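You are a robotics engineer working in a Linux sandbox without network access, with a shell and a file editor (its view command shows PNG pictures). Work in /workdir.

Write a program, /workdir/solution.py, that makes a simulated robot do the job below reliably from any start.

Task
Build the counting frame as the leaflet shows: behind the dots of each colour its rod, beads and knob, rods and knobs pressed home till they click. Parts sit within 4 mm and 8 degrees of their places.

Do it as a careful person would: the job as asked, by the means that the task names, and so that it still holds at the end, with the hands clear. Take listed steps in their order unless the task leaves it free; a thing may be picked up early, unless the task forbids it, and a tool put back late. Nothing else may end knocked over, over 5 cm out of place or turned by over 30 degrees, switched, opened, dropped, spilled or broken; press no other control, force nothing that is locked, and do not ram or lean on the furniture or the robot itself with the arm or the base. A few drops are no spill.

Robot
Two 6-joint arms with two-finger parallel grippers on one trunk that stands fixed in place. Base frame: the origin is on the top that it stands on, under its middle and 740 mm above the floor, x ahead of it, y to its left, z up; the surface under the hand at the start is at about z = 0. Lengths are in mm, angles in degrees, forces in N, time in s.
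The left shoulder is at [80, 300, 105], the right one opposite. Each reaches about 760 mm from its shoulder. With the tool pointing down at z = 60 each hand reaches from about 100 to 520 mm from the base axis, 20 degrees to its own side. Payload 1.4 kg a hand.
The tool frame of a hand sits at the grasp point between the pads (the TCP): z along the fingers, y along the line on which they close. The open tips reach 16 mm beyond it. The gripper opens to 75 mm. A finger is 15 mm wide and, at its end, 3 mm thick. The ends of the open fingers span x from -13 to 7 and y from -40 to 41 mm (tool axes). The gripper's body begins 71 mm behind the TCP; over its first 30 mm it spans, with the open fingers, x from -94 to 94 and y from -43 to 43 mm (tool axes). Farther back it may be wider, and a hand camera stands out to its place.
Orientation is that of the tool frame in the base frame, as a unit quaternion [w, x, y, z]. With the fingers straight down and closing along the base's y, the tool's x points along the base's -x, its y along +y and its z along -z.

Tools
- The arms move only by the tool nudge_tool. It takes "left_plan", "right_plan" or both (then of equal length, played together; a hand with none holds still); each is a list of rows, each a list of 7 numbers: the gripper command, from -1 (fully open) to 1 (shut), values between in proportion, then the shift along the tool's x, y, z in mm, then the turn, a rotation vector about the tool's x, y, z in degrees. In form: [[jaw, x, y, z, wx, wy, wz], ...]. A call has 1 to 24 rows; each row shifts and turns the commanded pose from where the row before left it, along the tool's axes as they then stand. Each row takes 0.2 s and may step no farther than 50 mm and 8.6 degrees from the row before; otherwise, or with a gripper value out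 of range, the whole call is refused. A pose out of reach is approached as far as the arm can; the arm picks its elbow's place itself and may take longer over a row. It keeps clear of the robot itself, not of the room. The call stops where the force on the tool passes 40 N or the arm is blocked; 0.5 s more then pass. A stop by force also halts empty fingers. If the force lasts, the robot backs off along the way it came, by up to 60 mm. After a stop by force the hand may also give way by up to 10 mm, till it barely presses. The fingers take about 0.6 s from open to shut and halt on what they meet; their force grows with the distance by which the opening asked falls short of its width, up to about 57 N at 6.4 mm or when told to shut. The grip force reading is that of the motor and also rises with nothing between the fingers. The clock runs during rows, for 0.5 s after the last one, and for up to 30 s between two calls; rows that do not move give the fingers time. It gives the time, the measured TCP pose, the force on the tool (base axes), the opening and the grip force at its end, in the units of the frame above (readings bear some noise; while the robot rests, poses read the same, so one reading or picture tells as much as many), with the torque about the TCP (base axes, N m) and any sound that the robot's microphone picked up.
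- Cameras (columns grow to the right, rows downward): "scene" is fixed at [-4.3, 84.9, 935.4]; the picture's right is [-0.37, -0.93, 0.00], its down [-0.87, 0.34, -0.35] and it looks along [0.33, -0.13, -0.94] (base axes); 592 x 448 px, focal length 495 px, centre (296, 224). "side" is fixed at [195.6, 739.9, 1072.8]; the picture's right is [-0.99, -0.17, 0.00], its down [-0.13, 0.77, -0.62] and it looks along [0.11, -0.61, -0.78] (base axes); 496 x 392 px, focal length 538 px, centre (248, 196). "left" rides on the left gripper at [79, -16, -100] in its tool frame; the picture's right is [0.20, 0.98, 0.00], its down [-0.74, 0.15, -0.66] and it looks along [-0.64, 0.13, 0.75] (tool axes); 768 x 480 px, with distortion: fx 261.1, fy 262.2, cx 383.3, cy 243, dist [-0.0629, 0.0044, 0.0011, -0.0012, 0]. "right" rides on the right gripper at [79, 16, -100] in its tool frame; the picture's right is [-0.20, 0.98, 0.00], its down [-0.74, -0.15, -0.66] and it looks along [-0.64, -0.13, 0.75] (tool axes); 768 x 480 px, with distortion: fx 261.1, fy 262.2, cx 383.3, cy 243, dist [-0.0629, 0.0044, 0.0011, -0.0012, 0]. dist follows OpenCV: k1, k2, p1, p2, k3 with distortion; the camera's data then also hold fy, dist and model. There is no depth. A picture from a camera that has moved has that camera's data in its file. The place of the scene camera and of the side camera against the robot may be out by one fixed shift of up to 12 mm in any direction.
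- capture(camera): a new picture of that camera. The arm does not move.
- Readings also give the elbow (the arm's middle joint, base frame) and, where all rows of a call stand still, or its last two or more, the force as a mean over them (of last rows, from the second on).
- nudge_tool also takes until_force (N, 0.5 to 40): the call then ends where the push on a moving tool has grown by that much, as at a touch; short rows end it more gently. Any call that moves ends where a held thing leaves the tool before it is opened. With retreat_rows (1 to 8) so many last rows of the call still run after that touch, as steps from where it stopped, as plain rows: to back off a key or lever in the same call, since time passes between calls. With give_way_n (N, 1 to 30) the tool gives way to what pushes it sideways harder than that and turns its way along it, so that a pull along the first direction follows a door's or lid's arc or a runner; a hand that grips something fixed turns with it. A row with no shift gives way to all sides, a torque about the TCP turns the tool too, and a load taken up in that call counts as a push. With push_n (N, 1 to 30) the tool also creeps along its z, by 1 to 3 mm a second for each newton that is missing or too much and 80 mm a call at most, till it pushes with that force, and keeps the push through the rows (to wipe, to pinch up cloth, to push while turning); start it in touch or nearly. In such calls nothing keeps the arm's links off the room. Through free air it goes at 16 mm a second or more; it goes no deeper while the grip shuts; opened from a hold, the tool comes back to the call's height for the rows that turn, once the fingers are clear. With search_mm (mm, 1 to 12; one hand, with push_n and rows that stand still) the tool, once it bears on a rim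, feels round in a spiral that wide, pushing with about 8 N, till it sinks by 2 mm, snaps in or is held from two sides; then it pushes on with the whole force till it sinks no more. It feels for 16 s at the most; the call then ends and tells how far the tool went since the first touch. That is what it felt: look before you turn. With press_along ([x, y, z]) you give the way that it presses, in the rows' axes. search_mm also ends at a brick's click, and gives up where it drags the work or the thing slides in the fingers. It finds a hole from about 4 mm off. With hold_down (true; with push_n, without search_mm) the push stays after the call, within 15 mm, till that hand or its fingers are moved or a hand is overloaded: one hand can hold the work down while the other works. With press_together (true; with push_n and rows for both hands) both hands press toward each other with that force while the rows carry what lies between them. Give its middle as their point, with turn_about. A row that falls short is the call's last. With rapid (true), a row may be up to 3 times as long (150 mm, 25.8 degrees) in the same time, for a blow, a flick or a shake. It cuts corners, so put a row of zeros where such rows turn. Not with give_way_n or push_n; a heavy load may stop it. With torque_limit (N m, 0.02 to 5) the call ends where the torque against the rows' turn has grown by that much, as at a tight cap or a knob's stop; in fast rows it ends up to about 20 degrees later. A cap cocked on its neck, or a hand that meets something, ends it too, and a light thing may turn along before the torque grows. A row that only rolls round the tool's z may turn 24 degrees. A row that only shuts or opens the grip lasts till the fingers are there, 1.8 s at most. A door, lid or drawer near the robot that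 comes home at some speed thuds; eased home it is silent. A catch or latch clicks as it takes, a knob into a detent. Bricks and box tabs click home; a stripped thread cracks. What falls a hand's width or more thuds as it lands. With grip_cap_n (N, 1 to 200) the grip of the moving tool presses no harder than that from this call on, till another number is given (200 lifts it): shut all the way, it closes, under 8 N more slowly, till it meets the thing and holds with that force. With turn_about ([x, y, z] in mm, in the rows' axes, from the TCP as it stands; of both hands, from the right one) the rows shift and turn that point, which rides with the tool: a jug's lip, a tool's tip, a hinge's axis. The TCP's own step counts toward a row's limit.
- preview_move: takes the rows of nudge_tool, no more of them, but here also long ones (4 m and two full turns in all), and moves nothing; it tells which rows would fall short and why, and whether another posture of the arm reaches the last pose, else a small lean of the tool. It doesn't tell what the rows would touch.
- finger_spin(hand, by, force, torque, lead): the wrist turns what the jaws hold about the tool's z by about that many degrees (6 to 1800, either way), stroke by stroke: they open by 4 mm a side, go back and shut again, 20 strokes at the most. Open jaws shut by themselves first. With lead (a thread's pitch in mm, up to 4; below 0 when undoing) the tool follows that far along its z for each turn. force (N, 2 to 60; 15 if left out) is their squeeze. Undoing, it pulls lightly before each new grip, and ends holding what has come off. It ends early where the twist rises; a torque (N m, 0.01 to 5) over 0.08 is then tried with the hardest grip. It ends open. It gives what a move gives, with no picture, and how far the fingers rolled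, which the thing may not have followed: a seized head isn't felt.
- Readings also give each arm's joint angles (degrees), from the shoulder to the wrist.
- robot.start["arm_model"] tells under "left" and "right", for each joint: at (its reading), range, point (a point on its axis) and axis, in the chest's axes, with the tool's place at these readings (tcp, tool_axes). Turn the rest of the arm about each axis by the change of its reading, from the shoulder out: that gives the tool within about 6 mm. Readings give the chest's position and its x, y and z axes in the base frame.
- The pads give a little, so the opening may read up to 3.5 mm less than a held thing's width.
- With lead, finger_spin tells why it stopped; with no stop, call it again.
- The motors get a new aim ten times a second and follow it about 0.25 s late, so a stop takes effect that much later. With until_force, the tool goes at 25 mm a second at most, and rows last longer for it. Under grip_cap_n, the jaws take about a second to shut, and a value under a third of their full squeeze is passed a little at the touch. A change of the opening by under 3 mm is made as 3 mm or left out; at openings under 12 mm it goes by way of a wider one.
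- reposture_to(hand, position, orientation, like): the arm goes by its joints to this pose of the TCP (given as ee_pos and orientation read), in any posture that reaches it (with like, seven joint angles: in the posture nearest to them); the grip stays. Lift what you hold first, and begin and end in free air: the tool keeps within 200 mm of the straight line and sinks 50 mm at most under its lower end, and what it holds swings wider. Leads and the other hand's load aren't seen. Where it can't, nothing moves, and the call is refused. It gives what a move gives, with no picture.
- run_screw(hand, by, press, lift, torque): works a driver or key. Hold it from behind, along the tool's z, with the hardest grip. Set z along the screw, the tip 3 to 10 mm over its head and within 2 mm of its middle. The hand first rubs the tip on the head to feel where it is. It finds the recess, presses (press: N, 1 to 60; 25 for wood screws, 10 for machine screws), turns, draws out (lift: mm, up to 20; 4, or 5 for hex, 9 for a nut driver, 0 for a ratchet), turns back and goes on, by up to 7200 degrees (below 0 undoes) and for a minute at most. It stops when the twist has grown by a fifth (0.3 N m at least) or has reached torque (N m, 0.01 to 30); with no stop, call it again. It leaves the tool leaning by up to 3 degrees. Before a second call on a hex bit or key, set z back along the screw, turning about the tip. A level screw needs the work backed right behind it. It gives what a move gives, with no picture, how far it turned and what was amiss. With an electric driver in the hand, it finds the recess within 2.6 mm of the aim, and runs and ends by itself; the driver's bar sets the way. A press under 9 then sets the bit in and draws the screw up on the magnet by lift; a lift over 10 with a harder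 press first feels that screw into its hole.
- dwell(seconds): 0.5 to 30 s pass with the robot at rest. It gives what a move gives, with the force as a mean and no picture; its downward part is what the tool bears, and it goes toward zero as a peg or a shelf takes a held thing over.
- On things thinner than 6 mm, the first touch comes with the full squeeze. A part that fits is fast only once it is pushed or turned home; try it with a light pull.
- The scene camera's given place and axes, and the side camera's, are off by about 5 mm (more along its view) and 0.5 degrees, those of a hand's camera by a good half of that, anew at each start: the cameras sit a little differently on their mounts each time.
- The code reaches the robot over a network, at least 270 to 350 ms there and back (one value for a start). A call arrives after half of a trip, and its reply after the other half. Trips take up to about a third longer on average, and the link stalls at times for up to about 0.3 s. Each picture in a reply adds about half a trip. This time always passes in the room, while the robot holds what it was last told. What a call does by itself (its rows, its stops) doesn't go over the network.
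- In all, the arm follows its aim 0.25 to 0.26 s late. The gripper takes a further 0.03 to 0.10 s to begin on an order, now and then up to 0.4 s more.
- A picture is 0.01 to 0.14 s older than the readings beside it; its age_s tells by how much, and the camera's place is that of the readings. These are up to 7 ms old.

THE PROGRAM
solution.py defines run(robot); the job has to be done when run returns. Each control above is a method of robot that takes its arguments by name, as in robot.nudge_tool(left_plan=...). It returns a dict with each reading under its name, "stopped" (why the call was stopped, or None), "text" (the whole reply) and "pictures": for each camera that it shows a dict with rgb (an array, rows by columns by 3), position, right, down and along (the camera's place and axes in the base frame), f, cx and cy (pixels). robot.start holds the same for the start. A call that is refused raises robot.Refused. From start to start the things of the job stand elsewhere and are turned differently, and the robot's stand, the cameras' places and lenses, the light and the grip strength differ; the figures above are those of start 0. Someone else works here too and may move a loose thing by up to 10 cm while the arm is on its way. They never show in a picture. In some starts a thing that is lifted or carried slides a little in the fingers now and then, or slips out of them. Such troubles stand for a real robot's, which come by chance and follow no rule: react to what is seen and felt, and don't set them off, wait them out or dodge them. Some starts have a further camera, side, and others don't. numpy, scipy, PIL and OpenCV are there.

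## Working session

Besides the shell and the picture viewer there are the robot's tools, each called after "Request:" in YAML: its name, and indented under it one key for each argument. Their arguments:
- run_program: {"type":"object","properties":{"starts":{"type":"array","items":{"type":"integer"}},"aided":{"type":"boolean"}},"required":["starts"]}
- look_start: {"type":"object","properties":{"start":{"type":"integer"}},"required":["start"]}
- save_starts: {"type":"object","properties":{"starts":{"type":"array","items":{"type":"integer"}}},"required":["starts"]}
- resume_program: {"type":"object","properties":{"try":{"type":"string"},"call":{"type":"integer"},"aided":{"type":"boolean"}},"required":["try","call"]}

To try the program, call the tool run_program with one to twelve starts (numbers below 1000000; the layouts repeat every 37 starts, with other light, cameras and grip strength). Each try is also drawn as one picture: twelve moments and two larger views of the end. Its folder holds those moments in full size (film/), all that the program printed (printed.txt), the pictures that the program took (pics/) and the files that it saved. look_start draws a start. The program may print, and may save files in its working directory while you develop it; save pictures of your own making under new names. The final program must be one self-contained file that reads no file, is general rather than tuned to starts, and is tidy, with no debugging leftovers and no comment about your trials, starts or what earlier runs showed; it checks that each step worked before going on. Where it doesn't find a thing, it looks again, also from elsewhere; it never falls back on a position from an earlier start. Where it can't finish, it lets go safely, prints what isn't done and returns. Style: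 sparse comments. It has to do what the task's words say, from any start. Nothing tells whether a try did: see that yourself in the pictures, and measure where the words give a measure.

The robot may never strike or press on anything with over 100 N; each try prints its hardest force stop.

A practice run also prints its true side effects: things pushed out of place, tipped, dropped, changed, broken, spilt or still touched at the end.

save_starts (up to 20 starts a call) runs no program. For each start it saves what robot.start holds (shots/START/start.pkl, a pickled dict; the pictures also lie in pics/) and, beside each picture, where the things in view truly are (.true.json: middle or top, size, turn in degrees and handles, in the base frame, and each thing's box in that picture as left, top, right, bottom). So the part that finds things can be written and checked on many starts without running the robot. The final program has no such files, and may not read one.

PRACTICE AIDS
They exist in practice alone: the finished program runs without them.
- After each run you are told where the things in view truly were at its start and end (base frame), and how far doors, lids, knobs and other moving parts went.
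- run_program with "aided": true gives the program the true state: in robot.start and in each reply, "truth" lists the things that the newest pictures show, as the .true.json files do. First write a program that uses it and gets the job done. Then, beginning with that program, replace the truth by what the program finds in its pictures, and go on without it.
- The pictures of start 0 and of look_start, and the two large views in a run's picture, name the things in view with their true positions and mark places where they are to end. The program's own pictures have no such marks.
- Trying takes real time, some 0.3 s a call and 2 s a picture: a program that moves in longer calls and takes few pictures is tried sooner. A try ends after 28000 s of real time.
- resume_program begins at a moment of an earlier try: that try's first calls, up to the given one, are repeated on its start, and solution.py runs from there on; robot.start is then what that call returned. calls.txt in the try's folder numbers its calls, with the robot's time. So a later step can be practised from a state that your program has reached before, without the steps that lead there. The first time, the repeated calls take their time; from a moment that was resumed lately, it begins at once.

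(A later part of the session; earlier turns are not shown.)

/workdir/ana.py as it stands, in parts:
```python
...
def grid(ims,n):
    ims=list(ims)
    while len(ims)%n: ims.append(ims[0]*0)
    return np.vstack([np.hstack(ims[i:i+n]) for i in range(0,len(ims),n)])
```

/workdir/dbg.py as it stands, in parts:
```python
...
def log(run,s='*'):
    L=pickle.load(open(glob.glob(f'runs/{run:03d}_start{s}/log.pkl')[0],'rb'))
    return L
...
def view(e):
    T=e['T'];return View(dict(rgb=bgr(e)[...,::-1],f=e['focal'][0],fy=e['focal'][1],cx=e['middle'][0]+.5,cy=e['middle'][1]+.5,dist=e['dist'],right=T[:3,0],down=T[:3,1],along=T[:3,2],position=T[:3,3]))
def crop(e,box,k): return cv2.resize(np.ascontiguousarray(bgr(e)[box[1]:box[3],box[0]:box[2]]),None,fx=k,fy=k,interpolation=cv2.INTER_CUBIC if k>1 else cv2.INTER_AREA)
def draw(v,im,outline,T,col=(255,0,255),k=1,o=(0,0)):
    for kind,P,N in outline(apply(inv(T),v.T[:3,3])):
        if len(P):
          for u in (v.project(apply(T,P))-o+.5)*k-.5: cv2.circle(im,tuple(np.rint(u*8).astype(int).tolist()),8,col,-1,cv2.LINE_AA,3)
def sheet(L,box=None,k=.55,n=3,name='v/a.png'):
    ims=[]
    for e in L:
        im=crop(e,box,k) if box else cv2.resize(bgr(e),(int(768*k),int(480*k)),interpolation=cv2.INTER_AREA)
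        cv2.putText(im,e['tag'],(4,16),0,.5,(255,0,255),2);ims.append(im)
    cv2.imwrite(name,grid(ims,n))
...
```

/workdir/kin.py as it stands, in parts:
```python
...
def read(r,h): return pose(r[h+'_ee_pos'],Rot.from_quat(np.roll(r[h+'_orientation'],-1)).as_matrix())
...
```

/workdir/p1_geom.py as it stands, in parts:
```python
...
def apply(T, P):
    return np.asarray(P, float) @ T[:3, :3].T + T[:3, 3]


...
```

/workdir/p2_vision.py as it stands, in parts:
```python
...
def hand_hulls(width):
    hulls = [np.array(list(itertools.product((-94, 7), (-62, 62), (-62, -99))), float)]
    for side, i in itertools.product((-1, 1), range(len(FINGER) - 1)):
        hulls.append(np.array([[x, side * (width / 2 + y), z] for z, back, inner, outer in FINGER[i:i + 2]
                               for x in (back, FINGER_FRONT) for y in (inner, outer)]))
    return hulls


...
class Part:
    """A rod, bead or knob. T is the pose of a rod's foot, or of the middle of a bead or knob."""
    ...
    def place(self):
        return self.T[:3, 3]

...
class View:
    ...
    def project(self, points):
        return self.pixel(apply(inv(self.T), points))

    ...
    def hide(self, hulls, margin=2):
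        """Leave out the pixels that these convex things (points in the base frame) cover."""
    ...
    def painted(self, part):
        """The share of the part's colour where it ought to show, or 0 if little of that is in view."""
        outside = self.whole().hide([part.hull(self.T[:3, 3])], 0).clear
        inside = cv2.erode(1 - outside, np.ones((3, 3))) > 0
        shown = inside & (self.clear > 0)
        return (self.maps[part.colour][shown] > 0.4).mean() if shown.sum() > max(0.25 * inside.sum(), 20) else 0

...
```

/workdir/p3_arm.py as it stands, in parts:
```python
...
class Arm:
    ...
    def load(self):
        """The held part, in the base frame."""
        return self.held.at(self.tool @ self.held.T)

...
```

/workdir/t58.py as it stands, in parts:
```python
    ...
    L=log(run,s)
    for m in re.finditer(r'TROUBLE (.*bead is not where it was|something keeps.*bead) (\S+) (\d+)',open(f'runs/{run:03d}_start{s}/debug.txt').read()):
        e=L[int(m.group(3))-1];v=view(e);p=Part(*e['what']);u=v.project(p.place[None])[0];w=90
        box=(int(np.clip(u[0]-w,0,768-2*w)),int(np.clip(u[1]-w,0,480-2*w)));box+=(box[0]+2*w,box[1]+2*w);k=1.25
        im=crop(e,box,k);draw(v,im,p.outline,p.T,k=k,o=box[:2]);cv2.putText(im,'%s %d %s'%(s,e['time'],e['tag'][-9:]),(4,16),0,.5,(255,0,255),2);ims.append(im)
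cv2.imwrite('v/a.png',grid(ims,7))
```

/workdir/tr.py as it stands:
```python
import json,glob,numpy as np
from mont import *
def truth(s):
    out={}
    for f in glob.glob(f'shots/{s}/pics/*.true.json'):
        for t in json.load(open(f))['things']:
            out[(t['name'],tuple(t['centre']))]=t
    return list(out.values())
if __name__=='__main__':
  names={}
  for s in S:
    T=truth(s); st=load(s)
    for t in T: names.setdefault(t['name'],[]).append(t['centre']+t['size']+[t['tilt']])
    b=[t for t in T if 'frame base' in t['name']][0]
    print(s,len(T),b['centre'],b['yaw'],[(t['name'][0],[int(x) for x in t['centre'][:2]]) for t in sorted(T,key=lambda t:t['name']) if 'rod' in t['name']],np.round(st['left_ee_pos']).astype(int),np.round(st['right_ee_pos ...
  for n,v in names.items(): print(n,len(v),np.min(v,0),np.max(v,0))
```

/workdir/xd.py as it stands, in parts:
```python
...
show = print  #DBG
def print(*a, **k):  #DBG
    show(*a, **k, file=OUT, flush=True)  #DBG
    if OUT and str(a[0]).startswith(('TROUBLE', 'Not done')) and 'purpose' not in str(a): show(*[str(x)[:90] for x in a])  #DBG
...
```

```bash
cd /workdir && cat dbg.py; for s in 0 15 21 30 4 7; do echo "--- $s"; grep -E "^(DROP|TROUBLE|== UP|Not done|Giving|The count|stock)" runs/043_start$s/debug.txt | cut -c1-170; done
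```

```text
exec(''.join(open(f).read() for f in ('p1_geom.py','xd.py','p2_vision.py','p3_arm.py','p4_room.py','p5_job.py','p6_work.py')))
from mont import load,S
from ana import grid
import glob,pickle
def log(run,s='*'):
    L=pickle.load(open(glob.glob(f'runs/{run:03d}_start{s}/log.pkl')[0],'rb'))
    return L
def bgr(e): return cv2.imdecode(np.frombuffer(e['png'],np.uint8),1)
def view(e):
    T=e['T'];return View(dict(rgb=bgr(e)[...,::-1],f=e['focal'][0],fy=e['focal'][1],cx=e['middle'][0]+.5,cy=e['middle'][1]+.5,dist=e['dist'],right=T[:3,0],down=T[:3,1],along=T[:3,2],position=T[:3,3]))
def crop(e,box,k): return cv2.resize(np.ascontiguousarray(bgr(e)[box[1]:box[3],box[0]:box[2]]),None,fx=k,fy=k,interpolation=cv2.INTER_CUBIC if k>1 else cv2.INTER_AREA)
def draw(v,im,outline,T,col=(255,0,255),k=1,o=(0,0)):
    for kind,P,N in outline(apply(inv(T),v.T[:3,3])):
        if len(P):
          for u in (v.project(apply(T,P))-o+.5)*k-.5: cv2.circle(im,tuple(np.rint(u*8).astype(int).tolist()),8,col,-1,cv2.LINE_AA,3)
def sheet(L,box=None,k=.55,n=3,name='v/a.png'):
    ims=[]
    for e in L:
        im=crop(e,box,k) if box else cv2.resize(bgr(e),(int(768*k),int(480*k)),interpolation=cv2.INTER_AREA)
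        cv2.putText(im,e['tag'],(4,16),0,.5,(255,0,255),2);ims.append(im)
    cv2.imwrite(name,grid(ims,n))
import json,os
def pics(run,s,cam=None):
    fs=sorted([f for f in glob.glob(f'runs/{run:03d}_start{s}/pics/*.json') if '/000_' not in f and 'true' not in f],key=lambda f:int(os.path.basename(f).split('_')[0]))
    return [f for f in fs if cam is None or any(c in os.path.basename(f) for c in cam)]
def pic(f):
    j=json.load(open(f));j['rgb']=cv2.imread(f[:-4]+'png')[...,::-1];return j
class Mock:
    def __init__(s,n): s.start=pickle.load(open(f'shots/{n}/start.pkl','rb'))
def replay(arm,f,mount0):
    """view with the arm set to the readings of picture file f"""
    j=pic(f);v=View(j);arm.read=arm.kin.inverse(v.T@inv(mount0));arm.aim=arm.read.copy();arm.play=np.zeros(6)
    v.T=arm.kin.forward(arm.read+arm.bend(arm.read))@arm.lens()
    return v.hide([apply(v.T@inv(arm.lens()),P) for P in hand_hulls(arm.width)],3)
--- 0
stock 18 [] [] rest [('blue knob', 0.8), ('green knob', 0.6), ('red knob', 0.5), ('yellow knob', 0.5), ('green knob', 0.4), ('blue knob', 0.4), ('green knob', 0.8), ('blu
DROP red bead [419.5  91.5 128.1]
TROUBLE dropped on purpose 639.4 51
stock 14 [('red bead', array([430.2, 172.8,  22. ]), array([-0.1,  1. ,  0. ]))] [] rest [('blue knob', 0.7), ('red knob', 0.5), ('yellow knob', 0.5), ('blue knob', 1.0),
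== UP red bead left burden 107 [430.2 172.8  27.5] tip 88 left 47 tilts 5.0 40.0 [399.7 288.5  27.5] 723.9
stock 14 [] [] rest [('red knob', 0.7), ('yellow knob', 0.7), ('red knob', 0.5), ('yellow knob', 0.5), ('blue knob', 0.5), ('green knob', 0.5), ('blue knob', 0.4), ('gree
DROP yellow bead [284.6 232.2 131.2]
TROUBLE dropped on purpose 1016.9 101
stock 12 [('yellow bead', array([288.2, 215.5,  22. ]), array([-0.4,  0.8,  0.4]))] [] rest [('blue knob', 1.1), ('red knob', 0.5), ('blue knob', 0.5), ('yellow knob', 0.
== UP yellow bead left burden 210 [288.2 215.5  27.5] tip 64 left 47 tilts 29.999999999999993 -10.0 [259.8 283.5  27.5] 1106.8
TROUBLE the yellow bead is not where it was 1132.2 117
stock 12 [('yellow bead', array([289.9, 216.1,  22. ]), array([-0.4,  0.9,  0. ]))] [] rest [('green knob', 0.8), ('blue knob', 1.3), ('green knob', 1.1), ('yellow knob',
== UP yellow bead left burden 345 [289.9 216.1  27.5] tip 88 left 65 tilts 34.99999999999999 -15.0 [399.7 288.5  27.5] 1213.0
TROUBLE the yellow bead is not where it was 1234.8 128
stock 12 [('yellow bead', array([289.6, 214.9,  22. ]), array([-0.4,  0.9,  0. ]))] [] rest [('blue bead', 0.7), ('red bead', 0.7), ('yellow bead', 0.6), ('red knob', 0.5
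== UP yellow bead left burden 354 [289.6 214.9  27.5] tip 88 left 69 tilts 14.999999999999998 -15.0 [399.7 288.5  27.5] 1298.9
stock 12 [] [] rest [('green knob', 0.8), ('yellow knob', 1.2), ('yellow knob', 0.7), ('green knob', 1.1), ('blue knob', 1.3), ('red knob', 0.7), ('blue knob', 0.7), ('bl
TROUBLE the yellow bead does not go on its rod 1467.7 157
stock 12 [('yellow bead', array([402.9, 280.9,  22. ]), array([-0.7, -0.7,  0. ]))] [] rest [('red knob', 0.5), ('yellow knob', 0.5), ('blue knob', 0.5), ('red knob', 0.4
== UP yellow bead left burden 49 [402.9 280.9  27.5] tip 88 left 38 tilts 35.0 -15.0 [259.8 283.5  27.5] 1545.0
stock 12 [('yellow bead', array([262.9, 282.8,  22. ]), array([-0.6, -0.1,  0.8]))] [] rest [('green knob', 1.1), ('yellow knob', 1.2), ('blue knob', 1.7), ('red knob', 0
== UP yellow bead left burden 5 [262.9 282.8  27.5] tip 40 left 2 tilts 25.000000000000004 -15.0 [399.7 288.5  27.5] 1672.8
stock 12 [] [] rest [('green knob', 1.5), ('yellow knob', 1.5), ('blue knob', 0.7), ('red knob', 1.5), ('red knob', 0.5), ('blue knob', 0.5), ('green knob', 0.4), ('red k
DROP green bead [ 350.7 -207.5  175.1]
TROUBLE dropped on purpose 1888.8 204
stock 11 [('green bead', array([ 451.4, -251.2,   22. ]), array([ 0.4, -0.9,  0.3]))] [] rest [('blue bead', 0.8), ('blue knob', 1.3), ('red bead', 0.6), ('red knob', 0.5
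== UP green bead right burden 59 [ 451.4 -251.2   27.5] tip 72 left 34 tilts 25.0 -15.0 [ 274.8 -199.8   27.5] 2113.4
TROUBLE something keeps the fingers from the green bead 2145.9 240
stock 9 [('green bead', array([ 450. , -251.9,   22. ]), array([ 0.4, -0.9,  0.3]))] [] rest [('red knob', 0.5), ('blue knob', 0.5), ('yellow knob', 0.4), ('green knob', 
== UP green bead right burden 89 [ 450.  -251.9   27.5] tip 72 left 34 tilts 25.0 -15.0 [ 274.8 -199.8   27.5] 2214.2
TROUBLE something keeps the fingers from the green bead 2241.9 252
stock 9 [('green bead', array([ 451.6, -251.6,   22. ]), array([ 0.2, -0.9,  0.3]))] [] rest [('blue knob', 1.1), ('green knob', 0.6), ('red knob', 0.5), ('blue knob', 0.
== UP green bead right burden 108 [ 451.6 -251.6   27.5] tip 72 left 32 tilts 25.0 -15.0 [ 274.8 -199.8   27.5] 2312.7
TROUBLE something keeps the fingers from the green bead 2342.0 264
stock 9 [('green bead', array([ 450.9, -251. ,   22. ]), array([ 0.2, -0.9,  0.3]))] [] rest [('blue knob', 0.8), ('green knob', 0.6), ('red knob', 0.5), ('blue knob', 0.
== UP green bead right burden 110 [ 450.9 -251.    27.5] tip 72 left 37 tilts 14.999999999999998 35.0 [ 309.9 -244.6   27.5] 2406.2
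TROUBLE something keeps the fingers from the green bead 2429.0 276
stock 9 [('green bead', array([ 451.8, -250.4,   22. ]), array([ 0.3, -0.9,  0.2]))] [] rest [('green knob', 0.7), ('blue knob', 1.2), ('yellow knob', 0.7), ('red knob', 
== UP green bead right burden 131 [ 451.8 -250.4   27.5] tip 80 left 40 tilts 5.0 40.0 [ 309.9 -244.6   27.5] 2493.7
TROUBLE something keeps the fingers from the green bead 2513.6 288
Giving up: something keeps the fingers from the green bead
Not done: green bead, blue bead, blue bead, blue bead, blue bead, red knob, yellow knob, green knob, blue knob
--- 15
stock 18 [] [('red rod', 0.9)] rest [('yellow knob', 1.4), ('red knob', 0.7), ('green knob', 1.4), ('red bead', 0.3), ('blue knob', 0.3)] [ 268.2 -440.   502.5]
DROP red bead [348.4 -36.9 123.6]
TROUBLE dropped on purpose 736.5 56
stock 14 [] [] rest [('blue knob', 0.8), ('green knob', 0.7), ('green bead', 0.3), ('yellow bead', 0.3), ('blue bead', 0.3)] [ 268.2 -440.   502.5]
DROP yellow bead [254.4 -76.3 170. ]
TROUBLE dropped on purpose 1023.8 94
stock 12 [('yellow bead', array([216.1,  76.1,  22. ]), array([0., 1., 0.]))] [] rest [('red knob', 0.7), ('yellow knob', 0.7), ('green knob', 0.7), ('blue knob', 1.0), (
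== UP yellow bead left burden 65 [216.1  76.1  27.5] tip 88 left 33 tilts 40.0 -15.0 [246.1 184.5  27.5] 1118.6
TROUBLE the yellow bead is not where it was 1150.1 110
stock 12 [('yellow bead', array([215.1,  75.1,  22. ]), array([0., 1., 0.]))] [] rest [('red knob', 0.7), ('yellow knob', 0.7), ('green knob', 0.7), ('blue knob', 0.7), (
== UP yellow bead left burden 90 [215.1  75.1  27.5] tip 88 left 33 tilts 40.0 -15.0 [385.8 176.7  27.5] 1222.5
TROUBLE the yellow bead is not where it was 1251.2 122
stock 12 [('yellow bead', array([215.2,  75.1,  22. ]), array([-0. , -1. ,  0.2]))] [] rest [('yellow knob', 1.4), ('red knob', 1.0), ('green knob', 1.4), ('blue knob', 0
== UP yellow bead left burden 108 [215.2  75.1  27.5] tip 80 left 25 tilts 14.999999999999998 40.0 [385.8 176.7  27.5] 1332.4
stock 12 [] [] rest [('red knob', 0.7), ('yellow knob', 0.7), ('green knob', 0.7), ('blue knob', 0.7), ('blue rod', 0.4), ('green bead', 0.3), ('blue bead', 0.3)] [ 268.2
DROP green bead [ 220.7 -168.9  184.3]
TROUBLE dropped on purpose 1604.7 162
stock 11 [] [] rest [('red knob', 0.7), ('yellow knob', 0.7), ('green knob', 0.7), ('blue knob', 0.7), ('yellow knob', 0.7), ('blue knob', 0.7), ('green knob', 0.5), ('re
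DROP green bead [395.1 -84.6 234.9]
TROUBLE dropped on purpose 1900.5 199
stock 9 [] [] rest [('blue knob', 0.8), ('green knob', 0.7), ('blue bead', 0.7), ('yellow knob', 1.2), ('green knob', 1.4), ('blue knob', 0.7), ('red bead', 0.6), ('yello
TROUBLE no green bead is within reach 2006.2 212
stock 9 [] [] rest [('green bead', 0.9), ('yellow knob', 0.4)] [ 268.2 -440.   502.5]
TROUBLE no green bead is within reach 2089.4 221
stock 9 [] [] rest [('green knob', 0.4)] [ 268.2 -440.   502.5]
TROUBLE no green bead is within reach 2169.1 230
stock 9 [] [] rest [('blue knob', 0.8), ('green knob', 0.8), ('green knob', 0.5), ('yellow knob', 0.4), ('blue bead', 0.3)] [ 268.2 -440.   502.5]
TROUBLE no green bead is within reach 2245.7 239
Giving up: no green bead is within reach
Not done: green bead, blue bead, blue bead, blue bead, blue bead, red knob, yellow knob, green knob, blue knob
--- 21
stock 18 [] [] rest [('red knob', 0.8), ('blue bead', 0.8), ('green bead', 0.8), ('blue bead', 0.8), ('yellow bead', 0.8), ('blue bead', 0.8), ('green bead', 0.8), ('gree
TROUBLE something keeps the fingers from the green rod 428.0 21
stock 17 [] [('red rod', 0.4)] rest [('green bead', 0.8), ('blue bead', 0.8), ('blue bead', 0.8), ('yellow bead', 0.8), ('blue bead', 0.8), ('green bead', 0.8), ('blue kn
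DROP red bead [312.8 -15.1  84. ]
TROUBLE dropped on purpose 813.3 67
stock 14 [] [] rest [('blue bead', 0.8), ('green bead', 0.8), ('blue bead', 0.8), ('yellow bead', 0.8), ('blue bead', 0.8), ('green bead', 0.8), ('blue bead', 0.8), ('red
DROP yellow bead [214.7  25.4 126.2]
TROUBLE dropped on purpose 1080.3 105
stock 12 [] [] rest [('blue bead', 0.8), ('green bead', 0.8), ('blue bead', 0.8), ('blue bead', 0.8), ('yellow bead', 0.8), ('green bead', 0.8), ('blue bead', 0.8), ('gre
DROP green bead [ 300.1 -118.4  128.1]
TROUBLE dropped on purpose 1270.6 133
stock 11 [('green bead', array([308.6, -69.5,  22. ]), array([0. , 0.7, 0.7]))] [] rest [('blue bead', 0.8), ('blue bead', 0.8), ('blue bead', 0.8), ('green bead', 0.8), 
== UP green bead left burden 3 [308.6 -69.5  27.5] tip 48 left 4 tilts 35.0 -10.0 [225.4  33.9  27.5] 1501.2
TROUBLE the green bead is not where it was 1528.2 170
stock 9 [('green bead', array([313. , -68.2,  22. ]), array([0. , 0.7, 0.7]))] [] rest [('blue bead', 0.8), ('blue bead', 0.8), ('blue bead', 0.8), ('blue bead', 0.8), ('
== UP green bead left burden 33 [313.  -68.2  27.5] tip 48 left 4 tilts 35.0 -10.0 [190.4  34.2  27.5] 1599.9
TROUBLE the green bead is not where it was 1629.5 183
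stock 9 [('green bead', array([306.3, -68.3,  22. ]), array([0. , 0.7, 0.7]))] [] rest [('blue bead', 0.8), ('blue bead', 0.8), ('blue bead', 0.8), ('blue bead', 0.8), ('
== UP green bead left burden 49 [306.3 -68.3  27.5] tip 48 left 22 tilts 25.000000000000004 -10.0 [225.4  33.9  27.5] 1706.6
stock 9 [] [] rest [('green bead', 0.8), ('blue bead', 0.8), ('blue bead', 0.8), ('red knob', 0.8), ('blue bead', 0.8), ('blue bead', 0.8), ('blue knob', 0.7), ('red bead
DROP green bead [ 267.6 -238.4  177.3]
TROUBLE dropped on purpose 1903.0 209
stock 9 [('green bead', array([ 437.3, -448. ,   22. ]), array([-0.7,  0.5,  0.4]))] [] rest [('blue bead', 0.8), ('blue bead', 0.8), ('blue bead', 0.8), ('blue bead', 0.
== UP green bead right burden 67 [ 437.3 -448.    27.5] tip 64 left 23 tilts 29.999999999999996 -15.0 [ 166.3 -514.6   27.5] 2003.6
TROUBLE something keeps the fingers from the green bead 2047.3 230
stock 9 [('green bead', array([ 438.2, -448.5,   22. ]), array([-0.7,  0.5,  0.4]))] [] rest [('blue bead', 0.8), ('blue bead', 0.8), ('blue bead', 0.8), ('blue bead', 0.
== UP green bead right burden 96 [ 438.2 -448.5   27.5] tip 64 left 23 tilts 29.999999999999996 -15.0 [ 166.3 -514.6   27.5] 2118.5
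stock 9 [] [] rest [('green bead', 0.8), ('blue bead', 0.8), ('blue bead', 0.8), ('blue bead', 0.8), ('blue knob', 0.8), ('blue bead', 0.8), ('blue knob', 0.6), ('green k
DROP blue bead [ 387.4 -139.3  111.7]
TROUBLE dropped on purpose 2336.6 270
stock 8 [('blue bead', array([ 397.6, -147.2,   22. ]), array([0. , 0.9, 0.4]))] [] rest [('blue bead', 0.8), ('blue bead', 0.8), ('blue bead', 0.8), ('blue knob', 0.5), 
DROP blue bead [ 317.6 -173.1  257. ]
TROUBLE dropped on purpose 2649.3 308
stock 6 [('blue bead', array([ 375.2, -148.1,   22. ]), array([-0.6, -0.6,  0.4]))] [] rest [('yellow knob', 0.6), ('red knob', 0.6), ('red knob', 0.6), ('green knob', 0.
== UP blue bead right burden 70 [ 375.2 -148.1   27.5] tip 64 left 44 tilts 5.0 -15.0 [ 166.3 -514.6   27.5] 2796.9
stock 5 [] [] rest [('blue bead', 0.8), ('red bead', 0.6), ('blue knob', 0.5), ('green knob', 0.5), ('yellow knob', 0.5), ('red knob', 0.5), ('blue knob', 0.5), ('blue kn
Not done: red knob, yellow knob, green knob, blue knob
--- 30
stock 18 [] [('red rod', 0.5)] rest [('green knob', 1.0), ('yellow knob', 0.5), ('green knob', 0.5), ('blue knob', 0.4), ('blue knob', 0.4), ('blue knob', 0.4), ('blue kn
DROP red bead [262.6  -2.  132.1]
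TROUBLE dropped on purpose 689.6 50
stock 14 [('red bead', array([276.9,  69.8,  22. ]), array([0.9, 0.1, 0.4]))] [] rest [('blue knob', 0.8), ('green knob', 1.4), ('red knob', 0.5), ('yellow knob', 0.5), (
== UP red bead left burden 31 [276.9  69.8  27.5] tip 64 left 19 tilts 9.999999999999998 35.0 [314.7 166.3  27.5] 777.7
stock 14 [] [] rest [('green knob', 1.4), ('yellow knob', 0.8), ('green knob', 0.5), ('blue knob', 0.5), ('blue bead', 0.8), ('blue knob', 0.4), ('blue knob', 0.4), ('blu
DROP yellow bead [234.8   2.4 164.1]
TROUBLE dropped on purpose 1072.3 99
stock 12 [('yellow bead', array([213.8,  52.3,  22. ]), array([0.1, 0.9, 0.3]))] [] rest [('blue knob', 0.8), ('yellow knob', 0.6), ('green knob', 0.5), ('green knob', 1.
== UP yellow bead left burden 46 [213.8  52.3  27.5] tip 72 left 18 tilts 40.0 -15.0 [314.7 166.3  27.5] 1163.8
TROUBLE the yellow bead is not where it was 1188.1 114
stock 12 [('yellow bead', array([211.6,  54.2,  22. ]), array([0.1, 1. , 0.2]))] [('green bead', 0.8)] rest [('blue knob', 0.7), ('green knob', 0.7), ('yellow knob', 0.7)
== UP yellow bead left burden 119 [211.6  54.2  27.5] tip 80 left 34 tilts 34.99999999999999 -15.0 [314.7 166.3  27.5] 1274.0
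TROUBLE the yellow bead is not where it was 1301.3 128
stock 12 [('yellow bead', array([214. ,  54.6,  22. ]), array([0.3, 0.9, 0.2]))] [] rest [('green knob', 1.4), ('yellow knob', 0.5), ('green knob', 0.5), ('blue knob', 0.
== UP yellow bead left burden 67 [214.   54.6  27.5] tip 80 left 28 tilts 40.0 -15.0 [314.7 166.3  27.5] 1400.5
TROUBLE the yellow bead is not where it was 1426.2 141
stock 12 [('yellow bead', array([214.5,  54.3,  22. ]), array([0.1, 1. , 0.2]))] [] rest [('blue knob', 0.7), ('yellow knob', 0.7), ('blue knob', 0.6), ('green knob', 1.4
== UP yellow bead left burden 121 [214.5  54.3  27.5] tip 80 left 32 tilts 40.0 -15.0 [314.7 166.3  27.5] 1512.1
TROUBLE the yellow bead is not where it was 1538.6 154
Giving up: the yellow bead is not where it was
Not done: yellow bead, green bead, green bead, green bead, blue bead, blue bead, blue bead, blue bead, red knob, yellow knob, green knob, blue knob
--- 4
stock 18 [] [] rest [('green knob', 0.7), ('yellow knob', 0.7), ('red knob', 0.7), ('red knob', 0.9), ('yellow knob', 0.7), ('green knob', 1.0), ('green knob', 0.5), ('ye
DROP red bead [417.8 -29.9  95.4]
TROUBLE dropped on purpose 664.2 57
stock 14 [] [] rest [('yellow knob', 1.0), ('yellow knob', 0.5), ('green knob', 0.5), ('blue bead', 0.4), ('red bead', 0.3), ('green knob', 0.7), ('blue knob', 0.3), ('ye
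DROP yellow bead [326.4 -64.5 139.2]
TROUBLE dropped on purpose 913.5 96
stock 12 [] [] rest [('blue knob', 1.5), ('green knob', 1.5), ('red knob', 1.2), ('yellow knob', 0.5), ('green knob', 0.5), ('yellow knob', 0.8), ('blue bead', 0.4), ('ye
TROUBLE the yellow bead does not go on its rod 1068.5 117
stock 12 [] [] rest [('green knob', 0.8), ('blue knob', 0.8), ('green knob', 0.5), ('blue knob', 0.4), ('blue bead', 0.4), ('yellow knob', 0.3), ('red bead', 0.3), ('yell
DROP green bead [ 344.9 -118.5  216. ]
TROUBLE dropped on purpose 1250.8 140
stock 11 [] [] rest [('blue knob', 0.8), ('blue knob', 0.6), ('green knob', 0.8), ('yellow knob', 0.4), ('blue bead', 0.4), ('red bead', 0.3), ('yellow knob', 0.3), ('gre
DROP green bead [437.1  -9.5 164.5]
TROUBLE dropped on purpose 1498.6 177
stock 9 [] [] rest [('blue knob', 0.8), ('green knob', 0.8), ('yellow knob', 0.8), ('red knob', 0.8), ('blue knob', 0.8), ('green knob', 0.8), ('green knob', 0.5), ('yell
TROUBLE the green bead does not go on its rod 1635.9 198
stock 9 [] [] rest [('yellow knob', 0.5), ('green knob', 0.5), ('blue bead', 0.4), ('green knob', 0.7), ('red bead', 0.3), ('yellow knob', 0.3), ('yellow bead', 0.3), ('g
DROP blue bead [375.6 -46.9 106. ]
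TROUBLE dropped on purpose 1813.0 221
stock 8 [] [] rest [('blue knob', 0.8), ('green knob', 0.6), ('green knob', 0.5), ('yellow knob', 0.5), ('blue bead', 0.4), ('yellow knob', 0.3), ('green knob', 0.3), ('b
DROP blue bead [ 269.7 -220.4  232.3]
TROUBLE dropped on purpose 2078.8 259
stock 6 [('blue bead', array([ 312.7, -195.9,   53. ]), None)] [('blue bead', 0.7)] rest [('red bead', 0.6), ('red knob', 0.5), ('yellow knob', 0.5), ('green knob', 0.5),
TROUBLE the blue bead is not where it was 2258.7 283
stock 5 [('blue bead', array([ 313.2, -192.9,   53. ]), None)] [] rest [('blue knob', 0.5), ('green knob', 0.5), ('blue knob', 0.5), ('green rod', 0.4), ('blue bead', 0.4
TROUBLE the blue bead is not where it was 2372.2 293
stock 5 [('blue bead', array([ 312.7, -195.8,   53. ]), None)] [('blue bead', 0.8)] rest [('blue knob', 1.3), ('blue knob', 0.5), ('green knob', 0.5), ('blue rod', 0.5), 
TROUBLE the blue bead is not where it was 2480.4 304
stock 5 [('blue bead', array([ 312.7, -195.9,   53. ]), None)] [('blue bead', 0.9)] rest [('blue knob', 0.7), ('green knob', 0.7), ('yellow knob', 0.7), ('red knob', 0.7)
TROUBLE the blue bead is not where it was 2591.0 314
stock 5 [('blue bead', array([ 313.5, -191.6,   53. ]), None)] [] rest [('blue knob', 0.8), ('green knob', 0.8), ('yellow knob', 0.7), ('blue knob', 0.5), ('red knob', 0.
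Not done: red knob, yellow knob, green knob, blue knob
--- 7
stock 18 [] [('red rod', 0.6)] rest [('blue knob', 0.8), ('blue knob', 0.8), ('green knob', 1.0), ('yellow knob', 1.2), ('blue knob', 0.5), ('green knob', 0.4), ('yellow 
DROP red bead [196.4 -38.1 181.1]
TROUBLE dropped on purpose 712.7 51
stock 14 [] [] rest [('blue knob', 0.8), ('green knob', 0.7), ('blue knob', 0.5), ('blue knob', 0.5), ('yellow knob', 0.5), ('green rod', 0.4), ('blue bead', 0.4)] [ 372.
DROP yellow bead [ 255.2 -158.1  164.7]
TROUBLE dropped on purpose 1007.4 88
stock 12 [] [] rest [('blue knob', 0.8), ('green knob', 0.6), ('blue knob', 0.5), ('blue knob', 0.5), ('blue bead', 0.4), ('yellow knob', 0.3)] [ 372.2 -449.   516.8]
DROP green bead [319.1  82.3 245.7]
TROUBLE dropped on purpose 1192.4 115
stock 11 [('green bead', array([454.1, -27.6,  22. ]), array([-0.5, -0.8,  0.2]))] [] rest [('blue knob', 0.8), ('green knob', 0.6), ('yellow knob', 0.5), ('blue knob', 0
== UP green bead right burden 28 [454.1 -27.6  27.5] tip 80 left 30 tilts 35.0 -15.0 [ 225.5 -300.8   27.5] 1433.2
stock 9 [] [] rest [('blue bead', 0.8), ('green knob', 1.0), ('blue knob', 0.8), ('red bead', 0.6), ('yellow bead', 0.5), ('blue knob', 0.5), ('yellow knob', 0.9), ('blue
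DROP green bead [ 249.9 -265.7  137.8]
TROUBLE dropped on purpose 1575.4 166
stock 9 [] [] rest [('blue bead', 0.7), ('red bead', 0.6), ('yellow bead', 0.5), ('yellow knob', 0.5), ('blue knob', 0.5), ('blue rod', 0.5), ('blue bead', 0.4), ('red kn
DROP blue bead [331.7 138.8 163.5]
TROUBLE dropped on purpose 1794.9 193
stock 8 [] [] rest [('blue knob', 0.7), ('blue rod', 0.5), ('yellow knob', 0.5), ('blue knob', 0.5), ('blue bead', 0.4), ('yellow knob', 0.4), ('red knob', 0.3)] [ 372.2 
DROP blue bead [294.5 122.7 175.4]
TROUBLE dropped on purpose 2056.9 230
stock 6 [('blue bead', array([165.1, 113.5,  22. ]), array([0.3, 0.6, 0.8]))] [] rest [('green knob', 1.0), ('blue knob', 1.2), ('red bead', 0.6), ('blue rod', 0.5), ('bl
== UP blue bead left burden 2 [165.1 113.5  27.5] tip 40 left 1 tilts 10.0 30.0 [398.2 244.2  27.5] 2221.0
stock 5 [] [] rest [('blue bead', 1.0), ('blue rod', 0.5), ('blue knob', 0.4), ('red knob', 0.4)] [ 372.2 -449.   516.8]
Not done: red knob, yellow knob, green knob, blue knob
```

```bash
cd /workdir && cat > t59.py <<'EOF'
from dbg import *
import sys,re
run=int(sys.argv[1]);ims=[]
for s in sys.argv[2:]:
    L=log(run,s)
    for m in re.finditer(r'TROUBLE (.*bead is not where it was) (\S+) (\d+)',open(f'runs/{run:03d}_start{s}/debug.txt').read()):
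        e=L[int(m.group(3))-1];v=view(e);p=Part(*e['what'])
        v=v.hide([apply(e['tool'],P) for P in hand_hulls(e['width'])],3)
        if not ims: show(e['truth'] and e['truth'][:2])
        u=v.project(p.place[None])[0];w=90
        box=(int(np.clip(u[0]-w,0,768-2*w)),int(np.clip(u[1]-w,0,480-2*w)));box+=(box[0]+2*w,box[1]+2*w);k=1.25
        im=crop(e,box,k);draw(v,im,p.outline,p.T,k=k,o=box[:2]);cv2.putText(im,'%s %d %s'%(s,e['time'],e['tag'][-9:]),(4,16),0,.5,(255,0,255),2);ims.append(im)
        show(s,e['time'],e['tag'],round(float(v.painted(p)),2),p.place)
cv2.imwrite('v/a.png',grid(ims,5))
EOF
python3 t59.py 43 0 15 21 30 4
```

```text
[{'name': 'counting frame base', 'centre': [341.0, -7.0, 18.0], 'size': [290.0, 110.0, 36.0], 'yaw': -156.0, 'tilt': 0, 'foot_top_z': [0.0, 36.0]}, {'name': 'red dough bead', 'centre': [440.0, 29.0, 53.0], 'size': [45.0, 45.0, 34.0], 'yaw': 180.0, 'tilt': 180, 'foot_top_z': [36.0, 70.0]}]
0 1132.2 part yellow bead 0.32 0.93 0.85 [298.53 215.91  24.55]
0 1234.8 part yellow bead 0.35 1.00 0.88 [298.27 215.67  22.66]
15 1150.1 part yellow bead 0.48 0.97 0.52 [211.23  79.38  29.82]
15 1251.2 part yellow bead 0.47 1.00 0.52 [211.35  79.3   29.79]
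21 1528.2 part green bead 0.42 0.98 0.54 [306.37 -68.62  28.71]
21 1629.5 part green bead 0.43 0.93 0.54 [306.49 -68.35  28.87]
30 1188.1 part yellow bead 0.47 1.00 0.69 [213.14  54.27  25.2 ]
30 1301.3 part yellow bead 0.47 0.95 0.73 [216.99  45.87  23.27]
30 1426.2 part yellow bead 0.45 1.00 0.41 [216.1   55.14  24.38]
30 1538.6 part yellow bead 0.48 1.00 0.44 [214.98  54.09  23.85]
4 2258.7 part blue bead 0.35 1.00 0.17 [ 312.41 -195.99   53.48]
4 2372.2 part blue bead 0.33 1.00 0.13 [ 312.98 -195.57   53.26]
4 2480.4 part blue bead 0.45 1.00 0.32 [ 313.75 -194.02   53.82]
4 2591.0 part blue bead 0.37 1.00 0.18 [ 313.23 -195.62   53.52]
```

View /workdir/v/a.png

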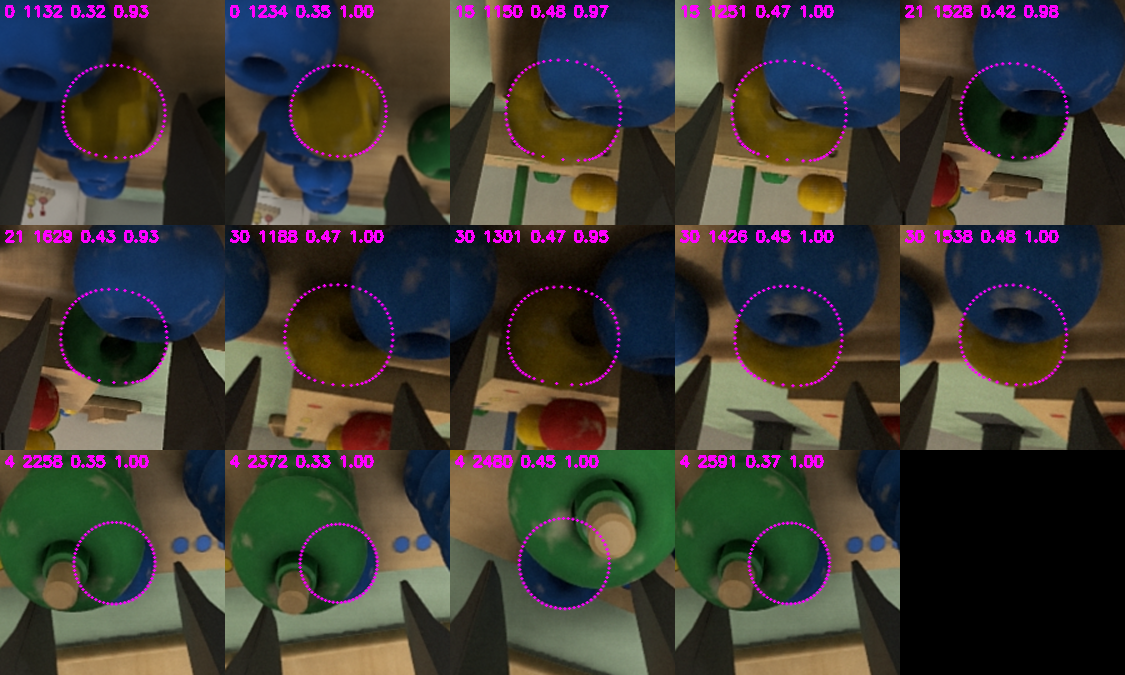

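```bash
cd /workdir && python3 - <<'EOF'
import json,glob,numpy as np
for s in (0,1,2,3):
    f=sorted(glob.glob(f'shots/{s}/pics/*scene.true.json')+glob.glob(f'shots/{s}/*scene.true.json'))[0]
    j=json.load(open(f))
    L=j if isinstance(j,list) else j.get('things',j)
    print(s,[(t['name'],t.get('centre'),t.get('size'),t.get('yaw')) for t in L if 'bead' not in t['name'] and 'knob' not in t['name']])
EOF
grep -n "" runs/043_start15/debug.txt | sed -n '/DROP green bead \[395/,+12p' | cut -c1-400
```

```text
0 [('counting frame base', [341.0, -7.0, 18.0], [290.0, 110.0, 36.0], -156.0), ('red rod', [483.0, -276.0, 43.0], [12.0, 12.0, 67.0], -90.0), ('yellow rod', [483.0, -180.0, 60.0], [12.0, 12.0, 101.0], -90.0), ('green rod', [483.0, -324.0, 77.0], [12.0, 12.0, 135.0], -90.0)]
1 [('counting frame base', [303.0, -15.0, 18.0], [290.0, 110.0, 36.0], 178.0), ('red rod', [463.0, -240.0, 43.0], [12.0, 12.0, 67.0], -77.0), ('yellow rod', [441.0, -146.0, 60.0], [12.0, 12.0, 101.0], -77.0), ('green rod', [474.0, -287.0, 77.0], [12.0, 12.0, 135.0], -77.0)]
2 [('counting frame base', [263.0, -59.0, 18.0], [290.0, 110.0, 36.0], 164.0), ('red rod', [468.0, -344.0, 43.0], [12.0, 12.0, 67.0], -97.0), ('yellow rod', [479.0, -249.0, 60.0], [12.0, 12.0, 101.0], -97.0), ('green rod', [462.0, -392.0, 77.0], [12.0, 12.0, 135.0], -97.0)]
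3 [('counting frame base', [331.0, -32.0, 18.0], [290.0, 110.0, 36.0], -23.0), ('red rod', [395.0, -317.0, 43.0], [12.0, 12.0, 67.0], -85.0), ('yellow rod', [387.0, -221.0, 60.0], [12.0, 12.0, 101.0], -85.0), ('green rod', [398.0, -364.0, 77.0], [12.0, 12.0, 135.0], -85.0)]
281:DROP green bead [395.1 -84.6 234.9]
282:   !! 1900.5 ['heard: thud']
283:TROUBLE dropped on purpose 1900.5 199
284:Trying again: dropped on purpose
285:  board 271.0 271.0 [-1.2  2.4 -0.6  1.2 -0.1 -2. ]
286:  board lost 0.0 0.0
287:  painted green bead 0.0
288:  painted green bead 0.49
289:  painted green bead 0.39
290:  painted green bead 0.52
291:stock 9 [] [] rest [('blue knob', 0.8), ('green knob', 0.7), ('blue bead', 0.7), ('yellow knob', 1.2), ('green knob', 1.4), ('blue knob', 0.7), ('red bead', 0.6), ('yellow bead', 0.6), ('yellow knob', 0.6), ('red knob', 0.5), ('blue bead', 0.3)] [ 268.2 -440.   502.5]
292:TROUBLE no green bead is within reach 2006.2 212
293:Trying again: no green bead is within reach
```

View /workdir/start0/pics/000_scene.png

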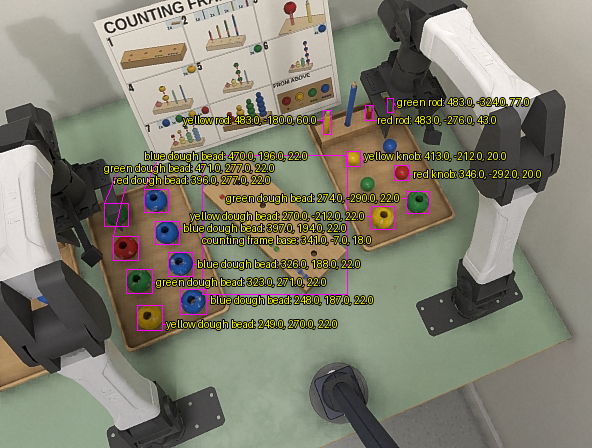

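```bash
cd /workdir && grep -n "" runs/043_start0/debug.txt | sed -n '/== UP green bead right burden 59/,+45p' | cut -c1-160 | grep -v stock | head -40; cat > t60.py <<'EOF'
from dbg import *
L=log(43,0)
for e in L[236:240]: show(e['tag'],[(t['name'],t['centre'],t['tilt'],t['yaw']) for t in e['truth'] if 'green dough' in t['name']])
M=log(43,15)
for e in M[200:212]: show(e['tag'],[(t['name'],t['centre'],t['tilt'],t['yaw']) for t in e['truth'] if 'green dough' in t['name'] and t['centre'][2]<30])
sheet([L[233],L[235],L[236],L[239],M[203],M[206]],k=.55,n=3)
EOF
python3 t60.py
```

```text
295:== UP green bead right burden 59 [ 451.4 -251.2   27.5] tip 72 left 34 tilts 25.0 -15.0 [ 274.8 -199.8   27.5] 2113.4
296:  seen [-1.6 -3.   3.5] 0.97 1.0 
297:  seen [ 0.2 -0.7 -1.1] 0.85 1.0 
298:  seen [ 0.2  0.7 -1.1] 0.82 1.0 
299:  miss [ 5.1 -0.3 18.4]
300:TROUBLE something keeps the fingers from the green bead 2145.9 240
301:Trying again: something keeps the fingers from the green bead
302:  board 245.0 246.0 [-1.  -1.2 -0.4  1.3  0.6 -0.5]
304:== UP green bead right burden 89 [ 450.  -251.9   27.5] tip 72 left 34 tilts 25.0 -15.0 [ 274.8 -199.8   27.5] 2214.2
305:  seen [-0.6 -2.7  2.5] 0.97 1.0 
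306:  seen [1.  0.2 0. ] 0.85 1.0 
307:  seen [ 0.6  0.4 -1.6] 0.95 1.0 
308:  miss [ 5.2  0.2 18.7]
309:TROUBLE something keeps the fingers from the green bead 2241.9 252
310:Trying again: something keeps the fingers from the green bead
311:  board 245.0 246.0 [-0.9 -1.2 -0.4  1.3  0.6 -0.5]
313:== UP green bead right burden 108 [ 451.6 -251.6   27.5] tip 72 left 32 tilts 25.0 -15.0 [ 274.8 -199.8   27.5] 2312.7
314:  seen [-2.  -2.8  2.4] 0.97 1.0 
315:  seen [0.7 0.2 0.2] 0.85 1.0 
316:  seen [ 0.1  0.2 -1. ] 0.8 1.0 
317:  miss [ 5.2  0.5 18.4]
318:TROUBLE something keeps the fingers from the green bead 2342.0 264
319:Trying again: something keeps the fingers from the green bead
320:  board 245.0 246.0 [-1.  -1.2 -0.5  1.3  0.6 -0.5]
322:== UP green bead right burden 110 [ 450.9 -251.    27.5] tip 72 left 37 tilts 14.999999999999998 35.0 [ 309.9 -244.6   27.5] 2406.2
323:  seen [-0.2  0.4  1.4] 0.88 1.0 
324:  seen [ 0.1 -0.5  0.1] 0.83 1.0 
325:  seen [-1.1  0.4 -2.2] 0.82 0.92 
326:  miss [-11.7  -5.8  16.5]
327:TROUBLE something keeps the fingers from the green bead 2429.0 276
328:Trying again: something keeps the fingers from the green bead
329:  board 245.0 246.0 [-1.  -1.1 -0.6  1.3  0.6 -0.5]
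331:== UP green bead right burden 131 [ 451.8 -250.4   27.5] tip 80 left 40 tilts 5.0 40.0 [ 309.9 -244.6   27.5] 2493.7
332:  seen [-2.  -1.2 -0.2] 0.85 1.0 
333:  seen [ 0.5 -0.1  0.1] 0.85 1.0 
334:  seen [-0.3  1.   0.2] 0.98 1.0 
335:  miss [-4.2 -0.9 17.6]
336:TROUBLE something keeps the fingers from the green bead 2513.6 288
337:Giving up: something keeps the fingers from the green bead
338:Not done: green bead, blue bead, blue bead, blue bead, blue bead, red knob, yellow knob, green knob, blue knob
seat green bead 0.99 [('green dough bead', [312.0, -28.0, 87.0], 0, 124.0), ('green dough bead', [311.0, -26.0, 53.0], 0, -103.0), ('green dough bead', [439.0, -260.0, 28.0], 110, 0.0)]
part green bead 0.97 1.00 [('green dough bead', [312.0, -28.0, 87.0], 0, 124.0), ('green dough bead', [311.0, -26.0, 53.0], 0, -103.0), ('green dough bead', [439.0, -260.0, 28.0], 110, 0.0)]
part green bead 0.85 1.00 [('green dough bead', [312.0, -28.0, 87.0], 0, 124.0), ('green dough bead', [311.0, -26.0, 53.0], 0, -103.0), ('green dough bead', [439.0, -260.0, 28.0], 110, 0.0)]
part green bead 0.82 1.00 [('green dough bead', [312.0, -28.0, 87.0], 0, 124.0), ('green dough bead', [311.0, -26.0, 53.0], 0, -103.0), ('green dough bead', [439.0, -260.0, 28.0], 110, 0.0)]
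seat green bead 0.00 [('green dough bead', [527.0, 136.0, 18.0], 2, -28.0)]
seat green bead 0.49 [('green dough bead', [527.0, 136.0, 18.0], 2, -28.0)]
seat green bead 0.39 [('green dough bead', [527.0, 136.0, 18.0], 2, -28.0)]
seat green bead 0.52 [('green dough bead', [527.0, 136.0, 18.0], 2, -28.0)]
scene [('green dough bead', [527.0, 136.0, 18.0], 2, -28.0)]
side [('green dough bead', [527.0, 136.0, 18.0], 2, -28.0)]
survey [('green dough bead', [527.0, 136.0, 18.0], 2, -28.0)]
survey [('green dough bead', [527.0, 136.0, 18.0], 2, -28.0)]
survey [('green dough bead', [527.0, 136.0, 18.0], 2, -28.0)]
survey [('green dough bead', [527.0, 136.0, 18.0], 2, -28.0)]
survey [('green dough bead', [527.0, 136.0, 18.0], 2, -28.0)]
survey [('green dough bead', [527.0, 136.0, 18.0], 2, -28.0)]
```

View /workdir/v/a.png

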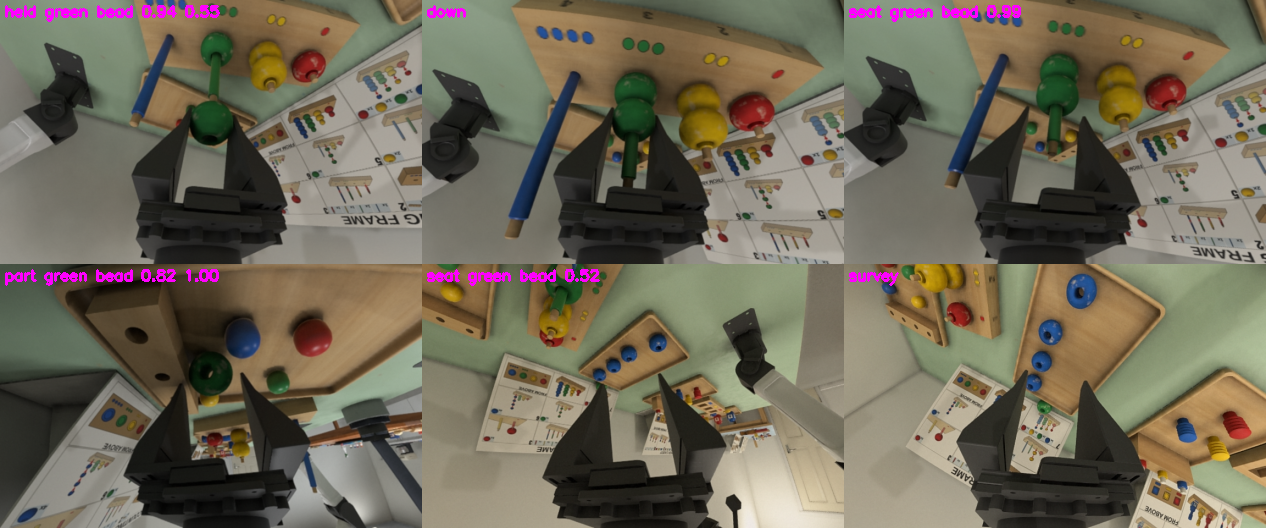

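```bash
cd /workdir && mkdir -p bak/b43 && cp p?_*.py bak/b43/ && cat t6.py && (python3 t6.py 0 > o0_old.txt 2>&1 & python3 t6.py 1 > o1_old.txt 2>&1; wait); tail -n 20 o0_old.txt o1_old.txt | cut -c1-200
```

```text
from dbg import *
from tr import truth,load,S
import sys,time
def mock(s):
    class R: start=load(s)
    J=Job(R);T=truth(s);b=[t for t in T if 'frame base' in t['name']][0];room=J.room;room.back=0
    J.set_board(flat(*b['centre'][:2],b['yaw']));c={t['name']:np.array(t['centre']) for t in T}
    if not('yellow rod' in c and 'green rod' in c or 'yellow rod' in c and 'red rod' in c): return None
    y=c['yellow rod'];d=(c['red rod']-y)/2 if 'red rod' in c else (c['green rod']-y)/3;d[2]=0
    L=[Part('rod',k,pose([*(y+d*i)[:2],9])) for i,k in enumerate(('yellow','blue','red','green'))]
    L+=[Part('bead',t['name'].split()[0],pose(t['centre'])) for t in T if 'bead' in t['name']]
    u=unit(d);w=np.cross(u,UP)
    for k,(i,j) in dict(yellow=(32,70),green=(32,137),blue=(112,70),red=(112,137)).items(): L.append(Part('knob',k,pose([*(y+u*i+w*j)[:2],19.6])))
    v=View(R.start['pictures']['scene']);f=spot_board(v)
    if f: v.T=shifted(v.T,room.board[:3,3]-f.T[:3,3])
    room.right=spot_wall(v,room.board)
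    if room.right<-790: room.right=0
    import io
    with contextlib.redirect_stdout(io.StringIO()): J.take_stock([(1,p,np.zeros(len(BORES))) for p in L])
    fits=[spot_tray([v],np.mean([p.place for p in room.loose if (p.place[1]-room.board[1,3])*side>0],0)) for side in (1,-1)]
    room.trays=[on_table(f.T) for f in fits if f]
    for a in J.arms: a.read=Arm.PARK.copy()
    return J
if __name__=='__main__':
  for s in list(S)[int(sys.argv[1])::2]:
    J=mock(s)
    if not J: continue
    out=[];t0=time.time()
    for st in J.steps:
        try:
            o=J.choose(st);p=o.part
            if o.burden>22: out.append('%s%s:%s%d(%d)%s'%(st.colour[0],st.kind[0],o.arm.side[0],round(angle(o.R[:,2],-UP)),o.burden,('via%d'%o.rise) if o.via else ''))
        except Trouble as e:
            out.append(st.colour[0]+st.kind[0]+':NONE');p=[p for p in J.room.loose if p.name==st.name][0]
        J.room.loose.remove(p);J.room.fitted.append(st)
    print(s,len(J.room.trays),'%ds'%(time.time()-t0),*out)
==> o0_old.txt <==
0 2 9s
2 2 9s
4 2 10s
6 2 10s
8 2 9s
10 2 10s
12 2 11s
14 2 10s gr:r45(23)
16 2 10s
18 2 20s bb:l10(23)via0
20 2 8s rb:l35(23)
22 2 9s
25 2 9s
27 2 10s
29 2 8s rb:l35(23)
31 2 9s bb:r30(22) bb:r30(22)
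33 2 10s
35 2 22s bb:l0(23)via0 bb:l10(22)via0

==> o1_old.txt <==
1 2 9s
3 2 9s yb:r10(26)
5 2 10s
7 2 9s
9 2 10s
11 1 10s
13 2 19s yb:l10(30)via0
15 2 11s bk:r10(25)
17 2 10s
19 1 18s bb:l0(22)via0 bb:l10(22)via0
21 2 10s
24 2 8s bb:r35(23) bb:l35(23) bb:l35(23)
26 2 9s
28 2 11s
30 2 10s
32 2 9s
34 2 23s bb:l0(28)via0
36 2 8s
```

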